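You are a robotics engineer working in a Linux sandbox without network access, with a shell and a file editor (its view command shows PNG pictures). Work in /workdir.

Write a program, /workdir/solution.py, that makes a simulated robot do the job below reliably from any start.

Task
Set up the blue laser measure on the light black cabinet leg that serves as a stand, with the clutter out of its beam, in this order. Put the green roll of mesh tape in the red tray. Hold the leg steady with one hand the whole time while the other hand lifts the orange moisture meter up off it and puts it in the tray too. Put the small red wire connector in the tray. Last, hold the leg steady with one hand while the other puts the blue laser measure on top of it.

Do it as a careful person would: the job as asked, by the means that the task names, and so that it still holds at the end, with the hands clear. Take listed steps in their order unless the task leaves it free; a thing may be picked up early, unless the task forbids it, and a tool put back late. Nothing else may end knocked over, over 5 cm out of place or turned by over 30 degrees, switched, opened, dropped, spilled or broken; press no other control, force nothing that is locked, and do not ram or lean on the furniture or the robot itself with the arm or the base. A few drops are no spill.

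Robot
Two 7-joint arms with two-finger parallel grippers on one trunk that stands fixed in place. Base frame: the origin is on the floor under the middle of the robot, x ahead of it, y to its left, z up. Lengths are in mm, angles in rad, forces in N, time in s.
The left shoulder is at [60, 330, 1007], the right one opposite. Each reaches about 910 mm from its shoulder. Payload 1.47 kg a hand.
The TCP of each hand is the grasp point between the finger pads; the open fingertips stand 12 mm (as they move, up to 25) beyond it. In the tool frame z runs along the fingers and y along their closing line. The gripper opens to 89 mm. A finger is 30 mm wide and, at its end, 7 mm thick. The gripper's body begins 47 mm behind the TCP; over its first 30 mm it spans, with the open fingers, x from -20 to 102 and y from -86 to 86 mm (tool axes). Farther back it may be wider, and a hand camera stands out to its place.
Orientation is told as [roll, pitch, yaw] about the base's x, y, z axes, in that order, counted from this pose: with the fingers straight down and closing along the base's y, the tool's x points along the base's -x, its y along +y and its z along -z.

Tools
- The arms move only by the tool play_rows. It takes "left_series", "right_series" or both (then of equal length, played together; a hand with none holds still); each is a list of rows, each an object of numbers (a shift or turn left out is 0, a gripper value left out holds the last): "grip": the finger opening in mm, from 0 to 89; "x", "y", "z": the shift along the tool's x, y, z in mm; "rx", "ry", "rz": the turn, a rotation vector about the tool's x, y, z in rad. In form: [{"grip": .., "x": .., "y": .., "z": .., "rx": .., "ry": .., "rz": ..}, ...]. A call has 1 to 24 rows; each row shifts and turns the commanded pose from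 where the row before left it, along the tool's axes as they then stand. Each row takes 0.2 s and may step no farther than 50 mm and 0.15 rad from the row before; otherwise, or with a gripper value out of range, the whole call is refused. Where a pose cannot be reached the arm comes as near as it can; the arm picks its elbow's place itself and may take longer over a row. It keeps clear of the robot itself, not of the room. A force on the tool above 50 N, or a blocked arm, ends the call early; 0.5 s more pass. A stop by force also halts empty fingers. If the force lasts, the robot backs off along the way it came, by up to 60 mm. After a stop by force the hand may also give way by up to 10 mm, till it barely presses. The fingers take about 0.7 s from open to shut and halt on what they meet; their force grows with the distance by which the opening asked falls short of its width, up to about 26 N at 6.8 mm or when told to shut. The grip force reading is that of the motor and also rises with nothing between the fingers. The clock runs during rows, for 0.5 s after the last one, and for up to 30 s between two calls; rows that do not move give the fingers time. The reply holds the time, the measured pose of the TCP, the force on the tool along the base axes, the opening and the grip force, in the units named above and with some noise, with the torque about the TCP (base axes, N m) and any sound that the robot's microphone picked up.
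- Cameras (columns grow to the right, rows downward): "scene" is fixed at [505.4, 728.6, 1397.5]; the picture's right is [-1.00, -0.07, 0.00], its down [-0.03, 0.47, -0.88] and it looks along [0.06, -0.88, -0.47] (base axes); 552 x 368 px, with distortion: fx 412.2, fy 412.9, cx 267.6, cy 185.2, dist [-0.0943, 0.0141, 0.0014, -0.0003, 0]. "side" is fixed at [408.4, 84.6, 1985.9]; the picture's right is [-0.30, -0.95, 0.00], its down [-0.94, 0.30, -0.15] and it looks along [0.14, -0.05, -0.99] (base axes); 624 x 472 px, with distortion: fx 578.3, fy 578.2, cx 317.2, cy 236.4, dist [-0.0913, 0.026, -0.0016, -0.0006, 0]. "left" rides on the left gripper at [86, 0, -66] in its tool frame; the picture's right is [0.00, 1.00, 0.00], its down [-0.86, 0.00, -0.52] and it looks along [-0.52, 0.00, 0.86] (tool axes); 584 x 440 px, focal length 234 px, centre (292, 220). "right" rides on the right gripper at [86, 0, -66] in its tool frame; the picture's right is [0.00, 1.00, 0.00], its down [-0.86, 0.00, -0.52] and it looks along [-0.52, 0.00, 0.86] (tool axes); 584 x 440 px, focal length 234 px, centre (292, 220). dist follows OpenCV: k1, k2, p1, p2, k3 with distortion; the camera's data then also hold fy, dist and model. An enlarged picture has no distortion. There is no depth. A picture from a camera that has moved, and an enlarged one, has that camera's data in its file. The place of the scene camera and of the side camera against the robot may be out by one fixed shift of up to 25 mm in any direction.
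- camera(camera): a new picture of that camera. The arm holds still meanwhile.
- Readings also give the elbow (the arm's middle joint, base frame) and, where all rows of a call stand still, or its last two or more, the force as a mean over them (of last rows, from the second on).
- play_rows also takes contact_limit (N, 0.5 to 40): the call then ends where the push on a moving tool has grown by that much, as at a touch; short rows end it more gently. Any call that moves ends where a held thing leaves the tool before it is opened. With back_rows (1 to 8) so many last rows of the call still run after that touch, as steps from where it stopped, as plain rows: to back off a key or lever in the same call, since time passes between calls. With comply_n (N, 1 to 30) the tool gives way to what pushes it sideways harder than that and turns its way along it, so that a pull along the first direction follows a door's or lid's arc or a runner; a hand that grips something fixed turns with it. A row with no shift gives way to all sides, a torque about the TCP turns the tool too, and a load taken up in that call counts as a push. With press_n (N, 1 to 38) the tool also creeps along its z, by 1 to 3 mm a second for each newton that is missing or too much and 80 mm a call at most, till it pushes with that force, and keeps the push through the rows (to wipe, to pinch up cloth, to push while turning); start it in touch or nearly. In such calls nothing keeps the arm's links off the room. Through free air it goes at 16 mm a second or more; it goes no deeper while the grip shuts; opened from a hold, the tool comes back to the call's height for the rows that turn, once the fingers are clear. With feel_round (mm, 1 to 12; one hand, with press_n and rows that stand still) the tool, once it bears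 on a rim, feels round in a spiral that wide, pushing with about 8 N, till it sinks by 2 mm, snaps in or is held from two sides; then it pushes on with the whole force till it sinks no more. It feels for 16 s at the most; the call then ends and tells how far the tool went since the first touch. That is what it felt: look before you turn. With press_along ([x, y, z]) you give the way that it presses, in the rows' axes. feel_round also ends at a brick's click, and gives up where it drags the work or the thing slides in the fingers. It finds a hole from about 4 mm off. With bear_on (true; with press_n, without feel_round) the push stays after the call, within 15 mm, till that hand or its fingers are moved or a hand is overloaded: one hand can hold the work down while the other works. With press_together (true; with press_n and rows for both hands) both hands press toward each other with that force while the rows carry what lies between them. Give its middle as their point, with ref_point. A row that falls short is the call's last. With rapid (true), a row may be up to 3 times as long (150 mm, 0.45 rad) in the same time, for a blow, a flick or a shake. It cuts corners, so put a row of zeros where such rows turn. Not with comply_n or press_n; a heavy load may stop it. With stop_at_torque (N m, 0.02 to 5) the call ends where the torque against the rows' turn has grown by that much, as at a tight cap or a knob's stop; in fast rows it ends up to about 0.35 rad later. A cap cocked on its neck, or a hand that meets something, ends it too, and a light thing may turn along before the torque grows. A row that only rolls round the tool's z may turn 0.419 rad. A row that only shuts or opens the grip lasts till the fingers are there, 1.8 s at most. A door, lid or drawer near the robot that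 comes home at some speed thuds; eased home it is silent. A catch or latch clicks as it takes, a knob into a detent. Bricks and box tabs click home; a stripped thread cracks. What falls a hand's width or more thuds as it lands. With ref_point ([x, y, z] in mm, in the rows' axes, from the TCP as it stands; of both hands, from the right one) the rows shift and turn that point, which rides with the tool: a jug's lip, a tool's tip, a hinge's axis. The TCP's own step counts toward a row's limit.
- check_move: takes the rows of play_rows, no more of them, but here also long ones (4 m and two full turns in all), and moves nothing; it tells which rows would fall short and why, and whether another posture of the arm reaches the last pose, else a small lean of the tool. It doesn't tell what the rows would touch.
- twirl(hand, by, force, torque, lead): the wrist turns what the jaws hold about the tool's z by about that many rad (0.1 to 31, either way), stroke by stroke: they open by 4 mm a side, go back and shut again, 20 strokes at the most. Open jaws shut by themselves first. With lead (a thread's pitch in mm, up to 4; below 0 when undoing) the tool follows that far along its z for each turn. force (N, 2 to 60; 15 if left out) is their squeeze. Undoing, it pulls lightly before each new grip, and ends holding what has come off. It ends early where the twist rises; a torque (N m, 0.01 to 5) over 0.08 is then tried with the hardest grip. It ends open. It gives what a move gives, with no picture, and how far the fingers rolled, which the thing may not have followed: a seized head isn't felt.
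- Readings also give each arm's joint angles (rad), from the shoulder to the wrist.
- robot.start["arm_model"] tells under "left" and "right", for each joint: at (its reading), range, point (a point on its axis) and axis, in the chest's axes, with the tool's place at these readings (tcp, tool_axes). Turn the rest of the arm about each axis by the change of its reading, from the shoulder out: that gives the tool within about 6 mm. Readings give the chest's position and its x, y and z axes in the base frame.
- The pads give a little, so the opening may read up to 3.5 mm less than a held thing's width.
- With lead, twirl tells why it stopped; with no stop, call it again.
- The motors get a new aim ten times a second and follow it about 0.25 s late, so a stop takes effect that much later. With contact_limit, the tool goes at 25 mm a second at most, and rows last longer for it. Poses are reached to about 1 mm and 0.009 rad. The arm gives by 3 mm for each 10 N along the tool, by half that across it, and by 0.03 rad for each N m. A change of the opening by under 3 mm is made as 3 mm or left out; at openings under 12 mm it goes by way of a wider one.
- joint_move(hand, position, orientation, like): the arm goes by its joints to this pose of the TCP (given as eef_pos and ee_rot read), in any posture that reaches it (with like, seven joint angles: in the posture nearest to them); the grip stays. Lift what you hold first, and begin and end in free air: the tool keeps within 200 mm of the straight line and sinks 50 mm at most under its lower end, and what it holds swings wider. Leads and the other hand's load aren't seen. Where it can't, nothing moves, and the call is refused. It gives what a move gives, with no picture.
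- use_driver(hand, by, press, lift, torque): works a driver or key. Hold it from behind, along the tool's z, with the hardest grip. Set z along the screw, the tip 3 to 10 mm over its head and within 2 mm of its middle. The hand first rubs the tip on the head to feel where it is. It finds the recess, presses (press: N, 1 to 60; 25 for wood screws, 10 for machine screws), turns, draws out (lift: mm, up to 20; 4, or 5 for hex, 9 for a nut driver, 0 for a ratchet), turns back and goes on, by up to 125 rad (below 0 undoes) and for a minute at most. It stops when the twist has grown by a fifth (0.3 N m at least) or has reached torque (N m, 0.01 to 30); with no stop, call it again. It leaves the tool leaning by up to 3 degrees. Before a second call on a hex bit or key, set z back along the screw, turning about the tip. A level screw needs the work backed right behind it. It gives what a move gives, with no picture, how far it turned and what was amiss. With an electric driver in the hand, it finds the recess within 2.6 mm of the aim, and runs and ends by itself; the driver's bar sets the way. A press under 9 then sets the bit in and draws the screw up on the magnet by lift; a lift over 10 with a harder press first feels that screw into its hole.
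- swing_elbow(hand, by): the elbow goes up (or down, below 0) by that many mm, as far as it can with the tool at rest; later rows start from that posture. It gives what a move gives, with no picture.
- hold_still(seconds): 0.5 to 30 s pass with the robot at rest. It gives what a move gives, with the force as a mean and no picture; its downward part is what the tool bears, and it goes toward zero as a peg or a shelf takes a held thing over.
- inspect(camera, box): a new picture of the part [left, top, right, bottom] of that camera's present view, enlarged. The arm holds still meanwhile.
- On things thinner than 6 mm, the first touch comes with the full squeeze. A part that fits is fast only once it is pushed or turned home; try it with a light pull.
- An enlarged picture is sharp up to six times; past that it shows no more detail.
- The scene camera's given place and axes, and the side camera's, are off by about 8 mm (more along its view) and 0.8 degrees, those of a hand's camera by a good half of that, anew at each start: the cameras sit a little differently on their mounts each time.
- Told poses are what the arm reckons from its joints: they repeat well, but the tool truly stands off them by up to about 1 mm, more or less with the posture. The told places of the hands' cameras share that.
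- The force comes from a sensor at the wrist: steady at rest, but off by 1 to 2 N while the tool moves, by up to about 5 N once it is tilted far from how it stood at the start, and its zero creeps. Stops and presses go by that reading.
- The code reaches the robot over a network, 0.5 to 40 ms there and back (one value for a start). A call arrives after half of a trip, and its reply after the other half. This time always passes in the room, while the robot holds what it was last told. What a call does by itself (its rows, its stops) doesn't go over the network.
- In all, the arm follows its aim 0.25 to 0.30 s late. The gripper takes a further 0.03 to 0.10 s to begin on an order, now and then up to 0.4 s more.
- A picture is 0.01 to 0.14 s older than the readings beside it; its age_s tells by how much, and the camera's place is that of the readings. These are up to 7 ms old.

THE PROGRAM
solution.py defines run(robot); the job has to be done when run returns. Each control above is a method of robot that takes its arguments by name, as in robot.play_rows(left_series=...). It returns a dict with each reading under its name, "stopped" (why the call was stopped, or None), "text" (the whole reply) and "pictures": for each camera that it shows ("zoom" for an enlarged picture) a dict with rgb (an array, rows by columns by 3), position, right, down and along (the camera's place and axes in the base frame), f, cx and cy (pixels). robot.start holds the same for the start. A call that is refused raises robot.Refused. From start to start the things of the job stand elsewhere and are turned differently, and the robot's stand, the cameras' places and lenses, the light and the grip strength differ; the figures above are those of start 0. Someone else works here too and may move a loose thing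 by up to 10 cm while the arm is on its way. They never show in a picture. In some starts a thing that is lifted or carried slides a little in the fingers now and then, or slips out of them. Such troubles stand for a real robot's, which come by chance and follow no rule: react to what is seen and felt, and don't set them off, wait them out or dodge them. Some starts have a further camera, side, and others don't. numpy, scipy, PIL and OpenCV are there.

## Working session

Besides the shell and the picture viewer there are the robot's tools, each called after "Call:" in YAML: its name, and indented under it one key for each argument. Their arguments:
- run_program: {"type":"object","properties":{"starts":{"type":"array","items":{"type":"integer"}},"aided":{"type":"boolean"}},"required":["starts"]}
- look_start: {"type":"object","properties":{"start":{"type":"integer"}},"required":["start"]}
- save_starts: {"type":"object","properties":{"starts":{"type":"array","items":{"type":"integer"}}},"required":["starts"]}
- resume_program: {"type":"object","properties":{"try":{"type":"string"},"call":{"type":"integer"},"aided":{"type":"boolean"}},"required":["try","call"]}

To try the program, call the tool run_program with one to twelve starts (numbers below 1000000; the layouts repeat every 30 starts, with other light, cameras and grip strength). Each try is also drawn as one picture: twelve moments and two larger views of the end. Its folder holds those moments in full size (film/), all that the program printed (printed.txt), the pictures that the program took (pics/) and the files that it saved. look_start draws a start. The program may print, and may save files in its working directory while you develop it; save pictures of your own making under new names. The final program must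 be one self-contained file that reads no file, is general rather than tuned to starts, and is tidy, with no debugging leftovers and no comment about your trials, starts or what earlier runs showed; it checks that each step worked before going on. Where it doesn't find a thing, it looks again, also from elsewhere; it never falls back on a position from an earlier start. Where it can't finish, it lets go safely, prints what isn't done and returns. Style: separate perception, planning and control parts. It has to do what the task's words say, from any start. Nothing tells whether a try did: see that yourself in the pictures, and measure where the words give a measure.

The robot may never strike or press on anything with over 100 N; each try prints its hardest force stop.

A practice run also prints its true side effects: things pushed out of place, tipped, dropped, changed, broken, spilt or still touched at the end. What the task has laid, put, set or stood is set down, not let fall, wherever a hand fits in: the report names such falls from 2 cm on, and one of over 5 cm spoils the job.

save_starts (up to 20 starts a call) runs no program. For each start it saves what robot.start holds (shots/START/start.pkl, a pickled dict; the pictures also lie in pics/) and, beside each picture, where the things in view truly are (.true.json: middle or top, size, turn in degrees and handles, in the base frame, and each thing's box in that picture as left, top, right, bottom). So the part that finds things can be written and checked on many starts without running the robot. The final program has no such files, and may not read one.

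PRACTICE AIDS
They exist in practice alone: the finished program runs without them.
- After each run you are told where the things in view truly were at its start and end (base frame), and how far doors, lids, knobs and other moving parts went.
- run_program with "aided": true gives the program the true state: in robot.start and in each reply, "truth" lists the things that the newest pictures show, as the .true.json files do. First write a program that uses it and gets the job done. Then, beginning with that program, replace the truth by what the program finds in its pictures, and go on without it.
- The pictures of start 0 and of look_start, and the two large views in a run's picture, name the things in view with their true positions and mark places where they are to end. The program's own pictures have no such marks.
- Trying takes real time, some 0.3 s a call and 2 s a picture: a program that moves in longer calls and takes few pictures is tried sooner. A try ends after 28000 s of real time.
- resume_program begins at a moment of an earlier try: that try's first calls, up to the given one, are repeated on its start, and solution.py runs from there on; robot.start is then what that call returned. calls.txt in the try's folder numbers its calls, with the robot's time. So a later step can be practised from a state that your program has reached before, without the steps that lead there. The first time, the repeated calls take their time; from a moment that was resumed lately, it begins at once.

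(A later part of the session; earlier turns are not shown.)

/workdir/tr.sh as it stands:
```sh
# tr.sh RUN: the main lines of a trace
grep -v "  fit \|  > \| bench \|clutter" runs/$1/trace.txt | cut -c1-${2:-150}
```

Call:
run_program:
  starts: [13,14,16,18,20,22,23,25,28,29,3,0]
  aided: true

```text
start 13: the program ran to its end; ended at 321 s after 219 calls; force stops 0; side effects: laser tipped; picture: runs/020_start13/film.png
truly, at the start (base frame, mm): mesh tape middle [643.0, -305.0, 915.0], turned -38.0 degrees; punch list tray top [425.0, -166.0, 894.0], turned -44.0 degrees; cabinet leg middle [619.0, 17.0, 940.0], turned -135.0 degrees; moisture meter middle [614.0, 12.0, 1004.0], turned -135.0 degrees; wire connector middle [508.0, 37.0, 903.0], turned 146.0 degrees; laser measure middle [746.0, 122.0, 905.0], turned 123.0 degrees; moisture meter power switch middle [655.0, 52.0, 1025.0], turned to -0.0 degrees (shut 0.0, open 50.0); punch list tray middle [425.0, -166.0, 920.0], turned -44.0 degrees
truly, at the end (base frame, mm): mesh tape middle [395.0, -131.0, 919.0], turned -24.0 degrees; cabinet leg middle [620.0, 17.0, 940.0], turned -129.0 degrees; moisture meter middle [480.0, -220.0, 908.0], turned -142.0 degrees; wire connector middle [391.0, -133.0, 907.0], turned 157.0 degrees; laser measure middle [623.0, 17.0, 1017.0], turned 170.0 degrees; punch list tray middle [425.0, -166.0, 920.0], turned -44.0 degrees
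truly, parts that move: moisture meter power switch turns from 0 (shut) to 50 (open) degrees: -0 at the start, -0 to -0 on the way, -0 at the end; laser measure measure key slides from 0 (shut) to 4 (open) mm: -0 at the start, -0 to -0 on the way, -0 at the end; laser measure power switch turns from 0 (shut) to 50 (open) degrees: 0 at the start, 0 to 0.1 on the way, 0 at the end
Trying again to put the laser measure on the cabinet leg: the laser measure met something on the way down
Trying again to put the laser measure on the cabinet leg: the laser measure slipped out of the fingers
Trying again to put the laser measure on the cabinet leg: the laser measure slipped out of the fingers
All four steps are done.

start 14: the program ran to its end; ended at 305 s after 188 calls; force stops 5, the hardest at 72 N; side effects: none; picture: runs/020_start14/film.png
truly, at the start (base frame, mm): mesh tape middle [724.0, -411.0, 916.0], turned 48.0 degrees; punch list tray top [489.0, -160.0, 894.0], turned 45.0 degrees; cabinet leg middle [663.0, 45.0, 940.0], turned -135.0 degrees; moisture meter middle [657.0, 39.0, 1004.0], turned -135.0 degrees; wire connector middle [623.0, -57.0, 903.0], turned 176.0 degrees; laser measure middle [692.0, 204.0, 905.0], turned -48.0 degrees; moisture meter power switch middle [698.0, 80.0, 1025.0], turned to -0.0 degrees (shut 0.0, open 50.0); laser measure power switch middle [659.0, 240.0, 927.0], turned to 0.0 degrees (shut 0.0, open 50.0); laser measure measure key middle [681.0, 216.0, 924.0], slid to -0.0 (shut 0.0, open 4.0)
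truly, at the end (base frame, mm): mesh tape middle [459.0, -196.0, 919.0], turned 32.0 degrees; punch list tray top [489.0, -160.0, 894.0], turned 45.0 degrees; cabinet leg middle [703.0, 93.0, 940.0], turned -133.0 degrees; moisture meter middle [538.0, -101.0, 908.0], turned 143.0 degrees; wire connector middle [461.0, -195.0, 907.0], turned 162.0 degrees; laser measure middle [703.0, 92.0, 1005.0], turned -90.0 degrees
truly, parts that move: moisture meter power switch turns from 0 (shut) to 50 (open) degrees: -0 at the start, -0 to -0 on the way, -0 at the end; laser measure power switch turns from 0 (shut) to 50 (open) degrees: 0 at the start, 0 to 0 on the way, -0 at the end; laser measure measure key slides from 0 (shut) to 4 (open) mm: -0 at the start, -0 to -0 on the way, -0 at the end
Trying again to put the mesh tape in the red tray: the right hand was stopped: stopped in row 6 (right hand): the force on the tool passed its limit at 53 N (the readings are from after the stop); the commanded pose is now the measured one
Trying again to put the mesh tape in the red tray: the right hand was stopped: stopped in row 4 (right hand): the force on the tool passed its limit at 66 N (the readings are from after the stop); the commanded pose is now the measured one
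Trying again to put the mesh tape in the red tray: the right hand was stopped: stopped in row 4 (right hand): the force on the tool passed its limit at 72 N (the readings are from after the stop); the commanded pose is now the measured one
Trying again to put the mesh tape in the red tray: the right hand was stopped: stopped in row 4 (right hand): the force on the tool passed its limit at 71 N (the readings are from after the stop); the commanded pose is now the measured one
Trying again to put the mesh tape in the red tray: the right hand was stopped: stopped in row 4 (right hand): the force on the tool passed its limit at 60 N (the readings are from after the stop); the commanded pose is now the measured one
All four steps are done.

start 16: the program ran to its end; ended at 301 s after 173 calls; force stops 0; side effects: none; picture: runs/020_start16/film.png
truly, at the start (base frame, mm): mesh tape middle [600.0, -148.0, 915.0], turned 141.0 degrees; punch list tray top [427.0, -21.0, 894.0], turned -129.0 degrees; cabinet leg middle [657.0, 121.0, 940.0], turned -135.0 degrees; moisture meter middle [652.0, 116.0, 1004.0], turned -135.0 degrees; wire connector middle [579.0, 209.0, 903.0], turned 96.0 degrees; laser measure middle [933.0, 140.0, 905.0], turned 54.0 degrees; punch list tray middle [427.0, -21.0, 920.0], turned -129.0 degrees; moisture meter power switch middle [692.0, 157.0, 1025.0], turned to -0.0 degrees (shut 0.0, open 50.0)
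truly, at the end (base frame, mm): mesh tape middle [451.0, 16.0, 919.0], turned 137.0 degrees; cabinet leg middle [656.0, 120.0, 940.0], turned -136.0 degrees; moisture meter middle [380.0, -77.0, 908.0], turned 142.0 degrees; wire connector middle [452.0, 12.0, 907.0], turned 54.0 degrees; laser measure middle [655.0, 122.0, 1005.0], turned -100.0 degrees
truly, parts that move: moisture meter power switch turns from 0 (shut) to 50 (open) degrees: -0 at the start, -0 to -0 on the way, -0 at the end; laser measure power switch turns from 0 (shut) to 50 (open) degrees: 0 at the start, 0 to 0 on the way, -0 at the end; laser measure measure key slides from 0 (shut) to 4 (open) mm: -0 at the start, -0 to -0 on the way, -0 at the end; bar clamp screw handle turns from 0 (shut) to 2160 (open) degrees: 0 at the start, 0 to 0 on the way, 0 at the end
All four steps are done.

start 18: the program ran to its end; ended at 567 s after 333 calls; force stops 0; side effects: none; picture: runs/020_start18/film.png
truly, at the start (base frame, mm): mesh tape middle [720.0, 255.0, 915.0], turned 60.0 degrees; punch list tray top [421.0, 250.0, 894.0], turned 0.0 degrees; cabinet leg middle [424.0, 500.0, 940.0], turned -90.0 degrees; moisture meter middle [424.0, 493.0, 1004.0], turned -90.0 degrees; wire connector middle [444.0, 369.0, 903.0], turned 165.0 degrees; laser measure middle [582.0, 699.0, 905.0], turned 65.0 degrees; moisture meter power switch middle [424.0, 550.0, 1025.0], turned to -0.0 degrees (shut 0.0, open 50.0); punch list tray middle [421.0, 250.0, 920.0], turned 0.0 degrees
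truly, at the end (base frame, mm): mesh tape middle [466.0, 251.0, 919.0], turned 33.0 degrees; cabinet leg middle [424.0, 500.0, 940.0], turned -90.0 degrees; moisture meter middle [343.0, 253.0, 908.0], turned -82.0 degrees; wire connector middle [454.0, 241.0, 907.0], turned -82.0 degrees; laser measure middle [503.0, 458.0, 905.0], turned 69.0 degrees; moisture meter power switch middle [334.0, 310.0, 929.0], turned to -0.0 degrees (shut 0.0, open 50.0); laser measure power switch middle [486.0, 413.0, 927.0], turned to -0.0 degrees (shut 0.0, open 50.0); laser measure measure key middle [498.0, 443.0, 924.0], slid to -0.0 (shut 0.0, open 4.0); punch list tray middle [421.0, 250.0, 920.0], turned 0.0 degrees
truly, parts that move: moisture meter power switch turns from 0 (shut) to 50 (open) degrees: -0 at the start, -0 to -0 on the way, -0 at the end; laser measure power switch turns from 0 (shut) to 50 (open) degrees: 0 at the start, 0 to 0 on the way, -0 at the end; laser measure measure key slides from 0 (shut) to 4 (open) mm: -0 at the start, -0 to -0 on the way, -0 at the end
Stopping: it went wrong too often
Not done: put the laser measure on the cabinet leg

start 20: the program ran to its end; ended at 767 s after 479 calls; force stops 0; side effects: none; picture: runs/020_start20/film.png
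truly, at the start (base frame, mm): mesh tape middle [666.0, -484.0, 915.0], turned -179.0 degrees; punch list tray top [461.0, -236.0, 894.0], turned 124.0 degrees; cabinet leg middle [613.0, -47.0, 940.0], turned -135.0 degrees; moisture meter middle [608.0, -53.0, 1004.0], turned -135.0 degrees; wire connector middle [656.0, -167.0, 903.0], turned -37.0 degrees; laser measure middle [924.0, 193.0, 905.0], turned 77.0 degrees; moisture meter power switch middle [649.0, -12.0, 1025.0], turned to -0.0 degrees (shut 0.0, open 50.0); punch list tray middle [461.0, -236.0, 920.0], turned 124.0 degrees
truly, at the end (base frame, mm): mesh tape middle [481.0, -277.0, 919.0], turned -177.0 degrees; cabinet leg middle [611.0, -44.0, 940.0], turned -120.0 degrees; moisture meter middle [414.0, -181.0, 908.0], turned -146.0 degrees; wire connector middle [480.0, -292.0, 907.0], turned 25.0 degrees; laser measure middle [672.0, 100.0, 905.0], turned 125.0 degrees; punch list tray middle [461.0, -236.0, 920.0], turned 124.0 degrees
truly, parts that move: moisture meter power switch turns from 0 (shut) to 50 (open) degrees: -0 at the start, -0 to -0 on the way, -0 at the end; laser measure power switch turns from 0 (shut) to 50 (open) degrees: 0 at the start, 0 to 0 on the way, -0 at the end; laser measure measure key slides from 0 (shut) to 4 (open) mm: -0 at the start, -0 to -0 on the way, -0 at the end
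Trying again to put the laser measure on the cabinet leg: the laser measure met something on the way down
Trying again to put the laser measure on the cabinet leg: the laser measure met something on the way down
Trying again to put the laser measure on the cabinet leg: the laser measure met something on the way down
Trying again to put the laser measure on the cabinet leg: the laser measure met something on the way down
Trying again to put the laser measure on the cabinet leg: the laser measure met something on the way down
Trying again to put the laser measure on the cabinet leg: the laser measure met something on the way down
Trying again to put the laser measure on the cabinet leg: the laser measure met something on the way down
Trying again to put the laser measure on the cabinet leg: the laser measure met something on the way down
Trying again to put the laser measure on the cabinet leg: the laser measure met something on the way down
Trying again to put the laser measure on the cabinet leg: the laser measure met something on the way down
Stopping: it went wrong too often
Not done: put the laser measure on the cabinet leg

start 22: the program ran to its end; ended at 388 s after 271 calls; force stops 0; side effects: laser tipped; picture: runs/020_start22/film.png
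truly, at the start (base frame, mm): mesh tape middle [741.0, -259.0, 915.0], turned -58.0 degrees; punch list tray top [525.0, -2.0, 894.0], turned 36.0 degrees; cabinet leg middle [740.0, 108.0, 940.0], turned -135.0 degrees; moisture meter middle [735.0, 103.0, 1004.0], turned -135.0 degrees; wire connector middle [852.0, 161.0, 903.0], turned -164.0 degrees; laser measure middle [794.0, 323.0, 905.0], turned -48.0 degrees; punch list tray middle [525.0, -2.0, 920.0], turned 36.0 degrees
truly, at the end (base frame, mm): mesh tape middle [491.0, -34.0, 919.0], turned -26.0 degrees; cabinet leg middle [741.0, 109.0, 940.0], turned -137.0 degrees; moisture meter middle [585.0, 42.0, 908.0], turned 134.0 degrees; wire connector middle [497.0, -37.0, 907.0], turned 172.0 degrees; laser measure middle [680.0, 259.0, 913.0], turned 75.0 degrees
truly, parts that move: moisture meter power switch turns from 0 (shut) to 50 (open) degrees: -0 at the start, -0 to -0 on the way, -0 at the end; laser measure measure key slides from 0 (shut) to 4 (open) mm: -0 at the start, -0 to -0 on the way, -0 at the end; laser measure power switch turns from 0 (shut) to 50 (open) degrees: 0 at the start, 0 to 0.2 on the way, -0 at the end
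Trying again to put the laser measure on the cabinet leg: the laser measure met something on the way down
Trying again to put the laser measure on the cabinet leg: the laser measure met something on the way down
Trying again to put the laser measure on the cabinet leg: the laser measure met something on the way down
Trying again to put the laser measure on the cabinet leg: the laser measure met something on the way down
Trying again to put the laser measure on the cabinet leg: the laser measure met something on the way down
Trying again to put the laser measure on the cabinet leg: the laser measure met something on the way down
Trying again to put the laser measure on the cabinet leg: the laser measure met something on the way down
Trying again to put the laser measure on the cabinet leg: the laser measure met something on the way down
Trying again to put the laser measure on the cabinet leg: the laser measure met something on the way down
Trying again to put the laser measure on the cabinet leg: the laser measure met something on the way down
Stopping: it went wrong too often
Not done: put the laser measure on the cabinet leg

start 23: the program ran to its end; ended at 285 s after 169 calls; force stops 0; side effects: none; picture: runs/020_start23/film.png
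truly, at the start (base frame, mm): mesh tape middle [740.0, -213.0, 915.0], turned -103.0 degrees; punch list tray top [551.0, 15.0, 894.0], turned -45.0 degrees; cabinet leg middle [728.0, 192.0, 940.0], turned -135.0 degrees; moisture meter middle [722.0, 186.0, 1004.0], turned -135.0 degrees; wire connector middle [658.0, 91.0, 903.0], turned 9.0 degrees; laser measure middle [795.0, 346.0, 905.0], turned 139.0 degrees; punch list tray middle [551.0, 15.0, 920.0], turned -45.0 degrees
truly, at the end (base frame, mm): mesh tape middle [582.0, -17.0, 919.0], turned -101.0 degrees; cabinet leg middle [728.0, 192.0, 940.0], turned -133.0 degrees; moisture meter middle [494.0, 71.0, 908.0], turned -127.0 degrees; wire connector middle [575.0, -7.0, 907.0], turned -96.0 degrees; laser measure middle [728.0, 191.0, 1005.0], turned 100.0 degrees
truly, parts that move: moisture meter power switch turns from 0 (shut) to 50 (open) degrees: -0 at the start, -0 to -0 on the way, -0 at the end; laser measure measure key slides from 0 (shut) to 4 (open) mm: -0 at the start, -0 to -0 on the way, -0 at the end; laser measure power switch turns from 0 (shut) to 50 (open) degrees: 0 at the start, 0 to 0 on the way, -0 at the end; bar clamp screw handle turns from 0 (shut) to 2160 (open) degrees: 0 at the start, 0 to 0 on the way, 0 at the end
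Trying again to put the laser measure on the cabinet leg: the fingers missed the laser measure
All four steps are done.

start 25: the program ran to its end; ended at 457 s after 282 calls; force stops 0; side effects: none; picture: runs/020_start25/film.png
truly, at the start (base frame, mm): mesh tape middle [952.0, -179.0, 915.0], turned 104.0 degrees; punch list tray top [703.0, -160.0, 894.0], turned 168.0 degrees; cabinet leg middle [756.0, 100.0, 940.0], turned -90.0 degrees; moisture meter middle [756.0, 93.0, 1004.0], turned -90.0 degrees; wire connector middle [624.0, 205.0, 903.0], turned 45.0 degrees; laser measure middle [888.0, 290.0, 905.0], turned -101.0 degrees
truly, at the end (base frame, mm): mesh tape middle [661.0, -145.0, 919.0], turned -150.0 degrees; punch list tray top [703.0, -160.0, 894.0], turned 168.0 degrees; cabinet leg middle [757.0, 101.0, 940.0], turned -88.0 degrees; moisture meter middle [783.0, -175.0, 908.0], turned -110.0 degrees; wire connector middle [668.0, -152.0, 907.0], turned -50.0 degrees; laser measure middle [757.0, 99.0, 1005.0], turned -130.0 degrees
truly, parts that move: moisture meter power switch turns from 0 (shut) to 50 (open) degrees: -0 at the start, -0 to -0 on the way, -0 at the end; laser measure measure key slides from 0 (shut) to 4 (open) mm: -0 at the start, -0 to -0 on the way, -0 at the end; laser measure power switch turns from 0 (shut) to 50 (open) degrees: 0 at the start, 0 to 0 on the way, -0 at the end
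Trying again to put the laser measure on the cabinet leg: the laser measure met something on the way down
Trying again to put the laser measure on the cabinet leg: the laser measure met something on the way down
All four steps are done.

start 28: the program ran to its end; ended at 392 s after 216 calls; force stops 0; side effects: none; picture: runs/020_start28/film.png
truly, at the start (base frame, mm): mesh tape middle [597.0, 155.0, 915.0], turned 177.0 degrees; punch list tray top [372.0, 200.0, 894.0], turned 0.0 degrees; cabinet leg middle [372.0, 450.0, 940.0], turned -90.0 degrees; moisture meter middle [372.0, 442.0, 1004.0], turned -90.0 degrees; wire connector middle [415.0, 328.0, 903.0], turned -48.0 degrees; laser measure middle [501.0, 691.0, 905.0], turned 163.0 degrees; moisture meter power switch middle [372.0, 500.0, 1025.0], turned to -0.0 degrees (shut 0.0, open 50.0); punch list tray middle [372.0, 200.0, 920.0], turned 0.0 degrees
truly, at the end (base frame, mm): mesh tape middle [416.0, 200.0, 919.0], turned 150.0 degrees; cabinet leg middle [372.0, 449.0, 940.0], turned -90.0 degrees; moisture meter middle [293.0, 199.0, 908.0], turned -82.0 degrees; wire connector middle [334.0, 267.0, 907.0], turned -45.0 degrees; laser measure middle [374.0, 451.0, 1005.0], turned 70.0 degrees; laser measure measure key middle [368.0, 436.0, 1024.0], slid to -0.0 (shut 0.0, open 4.0); laser measure power switch middle [357.0, 406.0, 1027.0], turned to -0.0 degrees (shut 0.0, open 50.0); moisture meter power switch middle [285.0, 257.0, 929.0], turned to -0.0 degrees (shut 0.0, open 50.0); punch list tray middle [372.0, 200.0, 920.0], turned 0.0 degrees
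truly, parts that move: moisture meter power switch turns from 0 (shut) to 50 (open) degrees: -0 at the start, -0 to -0 on the way, -0 at the end; laser measure measure key slides from 0 (shut) to 4 (open) mm: -0 at the start, -0 to -0 on the way, -0 at the end; laser measure power switch turns from 0 (shut) to 50 (open) degrees: 0 at the start, 0 to 0 on the way, -0 at the end
All four steps are done.

start 29: the program ran to its end; ended at 389 s after 224 calls; force stops 0; side effects: none; picture: runs/020_start29/film.png
truly, at the start (base frame, mm): mesh tape middle [690.0, -284.0, 915.0], turned 79.0 degrees; punch list tray top [451.0, 16.0, 894.0], turned 47.0 degrees; cabinet leg middle [624.0, 153.0, 940.0], turned -135.0 degrees; moisture meter middle [619.0, 148.0, 1004.0], turned -135.0 degrees; wire connector middle [694.0, 210.0, 903.0], turned 88.0 degrees; laser measure middle [771.0, 248.0, 905.0], turned -65.0 degrees; punch list tray middle [451.0, 16.0, 920.0], turned 47.0 degrees; moisture meter power switch middle [660.0, 189.0, 1025.0], turned to -0.0 degrees (shut 0.0, open 50.0)
truly, at the end (base frame, mm): mesh tape middle [424.0, -19.0, 919.0], turned 36.0 degrees; punch list tray top [451.0, 16.0, 894.0], turned 47.0 degrees; cabinet leg middle [544.0, 204.0, 940.0], turned -134.0 degrees; moisture meter middle [503.0, 73.0, 908.0], turned 145.0 degrees; wire connector middle [424.0, -4.0, 907.0], turned 57.0 degrees; laser measure middle [545.0, 205.0, 1005.0], turned 40.0 degrees
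truly, parts that move: moisture meter power switch turns from 0 (shut) to 50 (open) degrees: -0 at the start, -0 to -0 on the way, -0 at the end; laser measure measure key slides from 0 (shut) to 4 (open) mm: -0 at the start, -0 to -0 on the way, -0 at the end; laser measure power switch turns from 0 (shut) to 50 (open) degrees: 0 at the start, 0 to 0 on the way, -0 at the end
Trying again to put the laser measure on the cabinet leg: the left hand was stopped: stopped in row 6 (left hand): the force on the tool changed by as much as was asked; the commanded pose now lies on the row's line, as far along as the tool got
All four steps are done.

start 3: the program ran to its end; ended at 307 s after 167 calls; force stops 0; side effects: none; picture: runs/020_start3/film.png
truly, at the start (base frame, mm): mesh tape middle [682.0, -296.0, 915.0], turned 103.0 degrees; punch list tray top [446.0, -44.0, 894.0], turned 147.0 degrees; cabinet leg middle [622.0, 156.0, 940.0], turned -135.0 degrees; moisture meter middle [616.0, 151.0, 1004.0], turned -135.0 degrees; wire connector middle [542.0, 91.0, 903.0], turned 169.0 degrees; laser measure middle [836.0, 328.0, 905.0], turned -74.0 degrees; moisture meter power switch middle [657.0, 192.0, 1025.0], turned to -0.0 degrees (shut 0.0, open 50.0); punch list tray middle [446.0, -44.0, 920.0], turned 147.0 degrees
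truly, at the end (base frame, mm): mesh tape middle [413.0, -21.0, 919.0], turned 97.0 degrees; punch list tray top [446.0, -44.0, 894.0], turned 147.0 degrees; cabinet leg middle [621.0, 157.0, 940.0], turned -135.0 degrees; moisture meter middle [504.0, -89.0, 908.0], turned -124.0 degrees; wire connector middle [418.0, -6.0, 907.0], turned 116.0 degrees; laser measure middle [623.0, 156.0, 1005.0], turned -120.0 degrees
truly, parts that move: moisture meter power switch turns from 0 (shut) to 50 (open) degrees: -0 at the start, -0 to -0 on the way, -0 at the end; laser measure measure key slides from 0 (shut) to 4 (open) mm: -0 at the start, -0 to -0 on the way, -0 at the end; laser measure power switch turns from 0 (shut) to 50 (open) degrees: 0 at the start, 0 to 0 on the way, -0 at the end
All four steps are done.

start 0: the program ran to its end; ended at 483 s after 299 calls; force stops 0; side effects: none; picture: runs/020_start0/film.png
truly, at the start (base frame, mm): mesh tape middle [691.0, -322.0, 915.0], turned -83.0 degrees; punch list tray top [529.0, -105.0, 894.0], turned -45.0 degrees; cabinet leg middle [706.0, 72.0, 940.0], turned -135.0 degrees; moisture meter middle [700.0, 67.0, 1004.0], turned -135.0 degrees; wire connector middle [601.0, 47.0, 903.0], turned 110.0 degrees; laser measure middle [735.0, 214.0, 905.0], turned -9.0 degrees; moisture meter power switch middle [741.0, 108.0, 1025.0], turned to -0.0 degrees (shut 0.0, open 50.0); punch list tray middle [529.0, -105.0, 920.0], turned -45.0 degrees
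truly, at the end (base frame, mm): mesh tape middle [557.0, -140.0, 919.0], turned -86.0 degrees; punch list tray top [529.0, -105.0, 894.0], turned -45.0 degrees; cabinet leg middle [705.0, 72.0, 940.0], turned -136.0 degrees; moisture meter middle [474.0, -48.0, 908.0], turned -127.0 degrees; wire connector middle [551.0, -134.0, 907.0], turned 10.0 degrees; laser measure middle [707.0, 71.0, 1005.0], turned -60.0 degrees
truly, parts that move: moisture meter power switch turns from 0 (shut) to 50 (open) degrees: -0 at the start, -0 to -0 on the way, -0 at the end; laser measure power switch turns from 0 (shut) to 50 (open) degrees: 0 at the start, 0 to 0 on the way, -0 at the end; laser measure measure key slides from 0 (shut) to 4 (open) mm: -0 at the start, -0 to -0 on the way, -0 at the end
Trying again to put the mesh tape in the red tray: the mesh tape is not where it was
Trying again to put the laser measure on the cabinet leg: the laser measure met something on the way down
Trying again to put the laser measure on the cabinet leg: the laser measure met something on the way down
Trying again to put the laser measure on the cabinet leg: the laser measure met something on the way down
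Trying again to put the laser measure on the cabinet leg: the laser measure met something on the way down
All four steps are done.
```

```bash
cd /workdir; for s in 20 22 0; do echo == $s; sed -n '/===== laser/,$p' runs/020_start$s/trace.txt | grep -B9 -m1 "met something" | grep -v "  fit" | cut -c1-170; grep "set down\|PLAN" runs/020_start$s/trace.txt | sed -n 7,14p| cut -c1-120; done
```

```text
== 20
306.8| 118   > l play_ 9 [ 598.5  -42.6 1109.7] F [-0.2 -0.2 -1.2] g 54.80   
306.8| 118 in hand laser measure 0.92 0.67 1 [-0.2  0.  -0. ] [-0.1 -0.4  0.1] s58 err [-1.1  0.7 -0.6]
307.7| 118   > l play_ 1 [ 598.4  -42.6 1109.7] F [-0.2 -0.2 -1.1] g 54.80   
309.4| 118   > l play_ 17 [ 599.5  -42.5 1092.2] F [ 0.3 -0.5 -0.6] g 54.80  stopped in row 6 (left hand): the force on the tool changed by as much as was asked; the comm
309.4| 118 set down True [ 0.3  0.2 72.7]
310.6| 118   > l play_ 3 [ 599.1  -42.7 1109.7] F [-0.1 -0.3 -1.5] g 54.80   
310.6| 118 SETBACK the laser measure met something on the way down
199.7|  39 PLAN 4 none
199.7| 110 PLAN 5 drag left [-254.6  -84.9] 5.59
263.5| 117 PLAN 6 l 4.2(g0.6 t12 x20 o28|d0.9 sh0 cl5) hold 1.0 spare 6 slope 22
309.4| 118 set down True [ 0.3  0.2 72.7]
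320.5| 118 set down True [ 0.5 -0.3 -0.1]
330.5| 119 PLAN 7 l 1.7(g0.6 t12 x13 o28|d1.1 sh0 cl2) None
358.0| 120 set down True [-0.3  0.7 72.3]
369.0| 120 set down True [ 0.6  0.2 -0.5]
== 22
319.1|  48   > l play_ 4 [763.9 262.  949.9] F [ 0.9  0.  -1.2] g 55.10   
320.8|  48   > l play_ 6 [722.1 239.4 946.8] F [ 0.9 -0.2 -0.8] g 55.10   
322.5|  48   > l play_ 6 [680.3 218.1 943.3] F [ 0.9 -0.2 -0.6] g 55.10   
322.5|  48 in hand laser measure 1.00 0.81 1 [ 0.1  0.1 -0.1] [-0.5 -0.2 -0.2] s72 err [-1.4 -1.  -0.2]
323.3|  48   > l play_ 1 [680.6 218.4 942.8] F [ 0.7 -0.1 -0.8] g 55.10   
324.7|  48   > l play_ 4 [680.4 217.7 930.9] F [ 0.9 -0.3 -0.4] g 55.10  stopped in row 4 (left hand): the force on the tool changed by as much as was asked; the commande
324.7|  48 set down True [ 0.1 -0.3 14.1]
325.6|  48   > l play_ 2 [680.1 217.9 943. ] F [ 0.6 -0.7 -1.1] g 55.10   
325.6|  48 SETBACK the laser measure met something on the way down
184.1|  36 set down True [ 0.3 -0.5 -0.1]
198.2|  40 PLAN 5 r 2.6(g0.7 t15 x22 o28|d1.9 sh0 cl5) None
224.8|  40 set down True [-0.3  0.2  0.5]
233.7|  41 PLAN 6 l 4.1(g0.8 t24 x34 o28|d0.5 sh0 cl16) hold 1.2 spare 8 slope 19
275.8|  42 set down True [ 0.3  0.  -0.5]
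302.2|  45 PLAN 7 none
302.2|  48 PLAN 8 l 22.3(g0.6 t12 x20 o28|d0.7 sh0 cl11) None
324.7|  48 set down True [ 0.1 -0.3 14.1]
== 0
281.6|  88   > l play_ 6 [ 716.9  143.5 1109.6] F [ 0.   0.1 -0.7] g 55.20   
283.4|  88   > l play_ 6 [ 701.7   72.3 1109.8] F [ 0.2  0.1 -0.8] g 55.20   
283.4|  88 in hand laser measure 0.99 0.59 1 [ 0.1 -0.1 -2.8] [0. 1. 0.] s55 err [-1.3 -0.6  0.1]
284.1|  88   > l play_ 1 [ 703.    71.7 1109.2] F [ 0.3  0.  -1. ] g 55.20   
286.0|  88   > l play_ 15 [ 702.9   71.8 1089.2] F [ 1.1 -0.2 -0.4] g 55.20  stopped in row 7 (left hand): the force on the tool changed by as much as was asked; the comm
286.0|  88 set down True [ 0.3 -0.4 59.2]
287.2|  88   > l play_ 3 [ 702.3   72.  1109.9] F [-0.1 -0.4 -1.4] g 55.20   
287.2|  88 SETBACK the laser measure met something on the way down
232.2|  84 set down False [ 1.   0.1 -0.1]
243.7|  87 PLAN 5 l 4.0(g0.8 t24 x22 o28|d0.7 sh0 cl7) hold 0.7 spare 4 slope 11
286.0|  88 set down True [ 0.3 -0.4 59.2]
295.6|  88 set down True [ 0.8 -0.4  0.6]
304.6|  89 PLAN 6 l 2.0(g0.7 t24 x24 o28|d1.3 sh0 cl5) None
327.0|  90 set down True [ 0.1 -0.  61.1]
338.4|  90 set down True [0.2 0.1 1.1]
348.8|  92 PLAN 7 l 2.3(g1.1 t24 x28 o28|d1.2 sh0 cl4) None
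```

```bash
cd /workdir; sed -n '/===== mesh/,$p' runs/020_start14/trace.txt | grep -B16 -m1 "SETBACK" | grep -v "  fit" | cut -c1-170; bash tr.sh 020_start18 | sed -n '/===== laser/,$p'
```

```text
 30.9|  22 PLAN 1 r 2.0(g0.6 t0 x53 o28|d1.4 sh0 cl3) None
 51.9|  22   > r play_ 1 [ 221.5 -534.2 1056.4] F [-0.1 -0.2 -0.4] g 72.00   
 53.4|  22   > r joint 0 [ 460.3 -449.7 1094.5] F [ 0.  -0.2 -0.2] g 72.00  dq 0.01  
 55.1|  22   > r joint 0 [ 696.5 -366.4 1013.3] F [-0.3 -0.1 -0.4] g 72.00  dq 0.01  
 57.5|  22   > r play_ 6 [ 697.1 -366.4  968.2] F [-0.2 -0.5  0.1] g 72.00   
 59.9|  22   > r play_ 6 [ 697.3 -365.6  923.2] F [-0.1 -0.3  0.1] g 72.00   
 62.7|  22   > r play_ 9 [ 697.4 -365.9  924.3] F [-0.3 -0.5  1.5] g 44.80   
 62.7|  22 gripped mesh tape 44.80 44
 63.5|  22   > r play_ 1 [ 697.3 -365.9  924.6] F [ 4.4 -0.7 -1.4] g 44.80   
 65.1|  22   > r play_ 7 [ 689.5 -370.6  925.3] F [ 1.4 -2.4 -0.7] g 45.20  stopped in row 6 (right hand): the force on the tool passed its limit at 53 N (the readings ar
 65.1|  22 SETBACK the right hand was stopped: stopped in row 6 (right hand): the force on the tool passed its limit at 53 N (the readings are from after the stop); the c
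259.8|  94 ===== laser measure
259.8|  96 PLAN 6 none
259.8| 101 PLAN 7 drag left [ 0. 30.] 21.63
285.7| 101       spot measure l54 [583.  726.2 905. ] 65 up 1 sup 0.97 view 1.00 moved 1.38 err [ 0.   0.2 -0. ]
287.8| 103 PLAN 8 none
287.8| 108 PLAN 9 drag left [-30.   0.] 21.56
311.8| 108       spot measure l60 [556.  725.9 905. ] 70 up 1 sup 0.97 view 1.00 moved 2.20 err [-0.  -0.1 -0. ]
313.9| 110 PLAN 10 none
313.9| 114 PLAN 11 drag left [  0. -30.] 21.66
337.0| 114       spot measure l66 [556.5 697.4 905. ] 70 up 1 sup 0.97 view 1.00 moved 1.05 err [ 0.5 -0.6 -0. ]
339.1| 116 PLAN 12 none
339.1| 122 PLAN 13 drag left [ -60. -270.] 21.30
372.1| 123       spot measure l72 [496.6 428.  905. ] 70 up 1 sup 0.97 view 1.00 moved 0.98 err [-0.4 -0.  -0. ]
373.8| 124 PLAN 14 none
373.8| 130 PLAN 15 drag left [ 0. 30.] 21.37
398.9| 131       spot measure l78 [497.8 457.1 905. ] 70 up 1 sup 0.98 view 1.00 moved 0.63 err [-0.2  0.1 -0. ]
400.7| 133 PLAN 16 none
400.7| 139 PLAN 17 drag left [  0. -30.] 21.30
426.8| 139       spot measure l84 [498.3 428.4 905. ] 70 up 1 sup 0.97 view 1.00 moved 0.93 err [ 0.3  0.4 -0. ]
428.6| 141 PLAN 18 none
428.6| 147 PLAN 19 drag left [ 0. 30.] 21.35
454.5| 148       spot measure l90 [499.2 457.3 905. ] 70 up 1 sup 0.99 view 1.00 moved 1.97 err [-0.8  0.3 -0. ]
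456.3| 150 PLAN 20 none
456.3| 156 PLAN 21 drag left [  0. -30.] 21.31
481.8| 157       spot measure l96 [500.9 429.8 905. ] 70 up 1 sup 0.99 view 1.00 moved 1.26 err [-0.1 -0.2 -0. ]
483.5| 158 PLAN 22 none
483.5| 164 PLAN 23 drag left [ 0. 30.] 21.30
508.7| 165       spot measure l102 [501.7 456.9 905. ] 70 up 1 sup 0.97 view 1.00 moved 1.97 err [-0.3 -0.1 -0. ]
510.5| 166 PLAN 24 none
510.5| 173 PLAN 25 drag left [  0. -30.] 21.31
537.5| 173       spot measure l108 [502.4 429.2 905. ] 69 up 1 sup 0.99 view 1.00 moved 1.51 err [-0.6  0.2 -0. ]
539.2| 175 PLAN 26 none
539.2| 181 PLAN 27 drag left [ 0. 30.] 21.40
565.0| 182       spot measure l114 [502.9 457.9 905. ] 69 up 1 sup 1.00 view 1.00 moved 0.97 err [-0.1 -0.1 -0. ]
565.0| 182 STOP it went wrong too often
```

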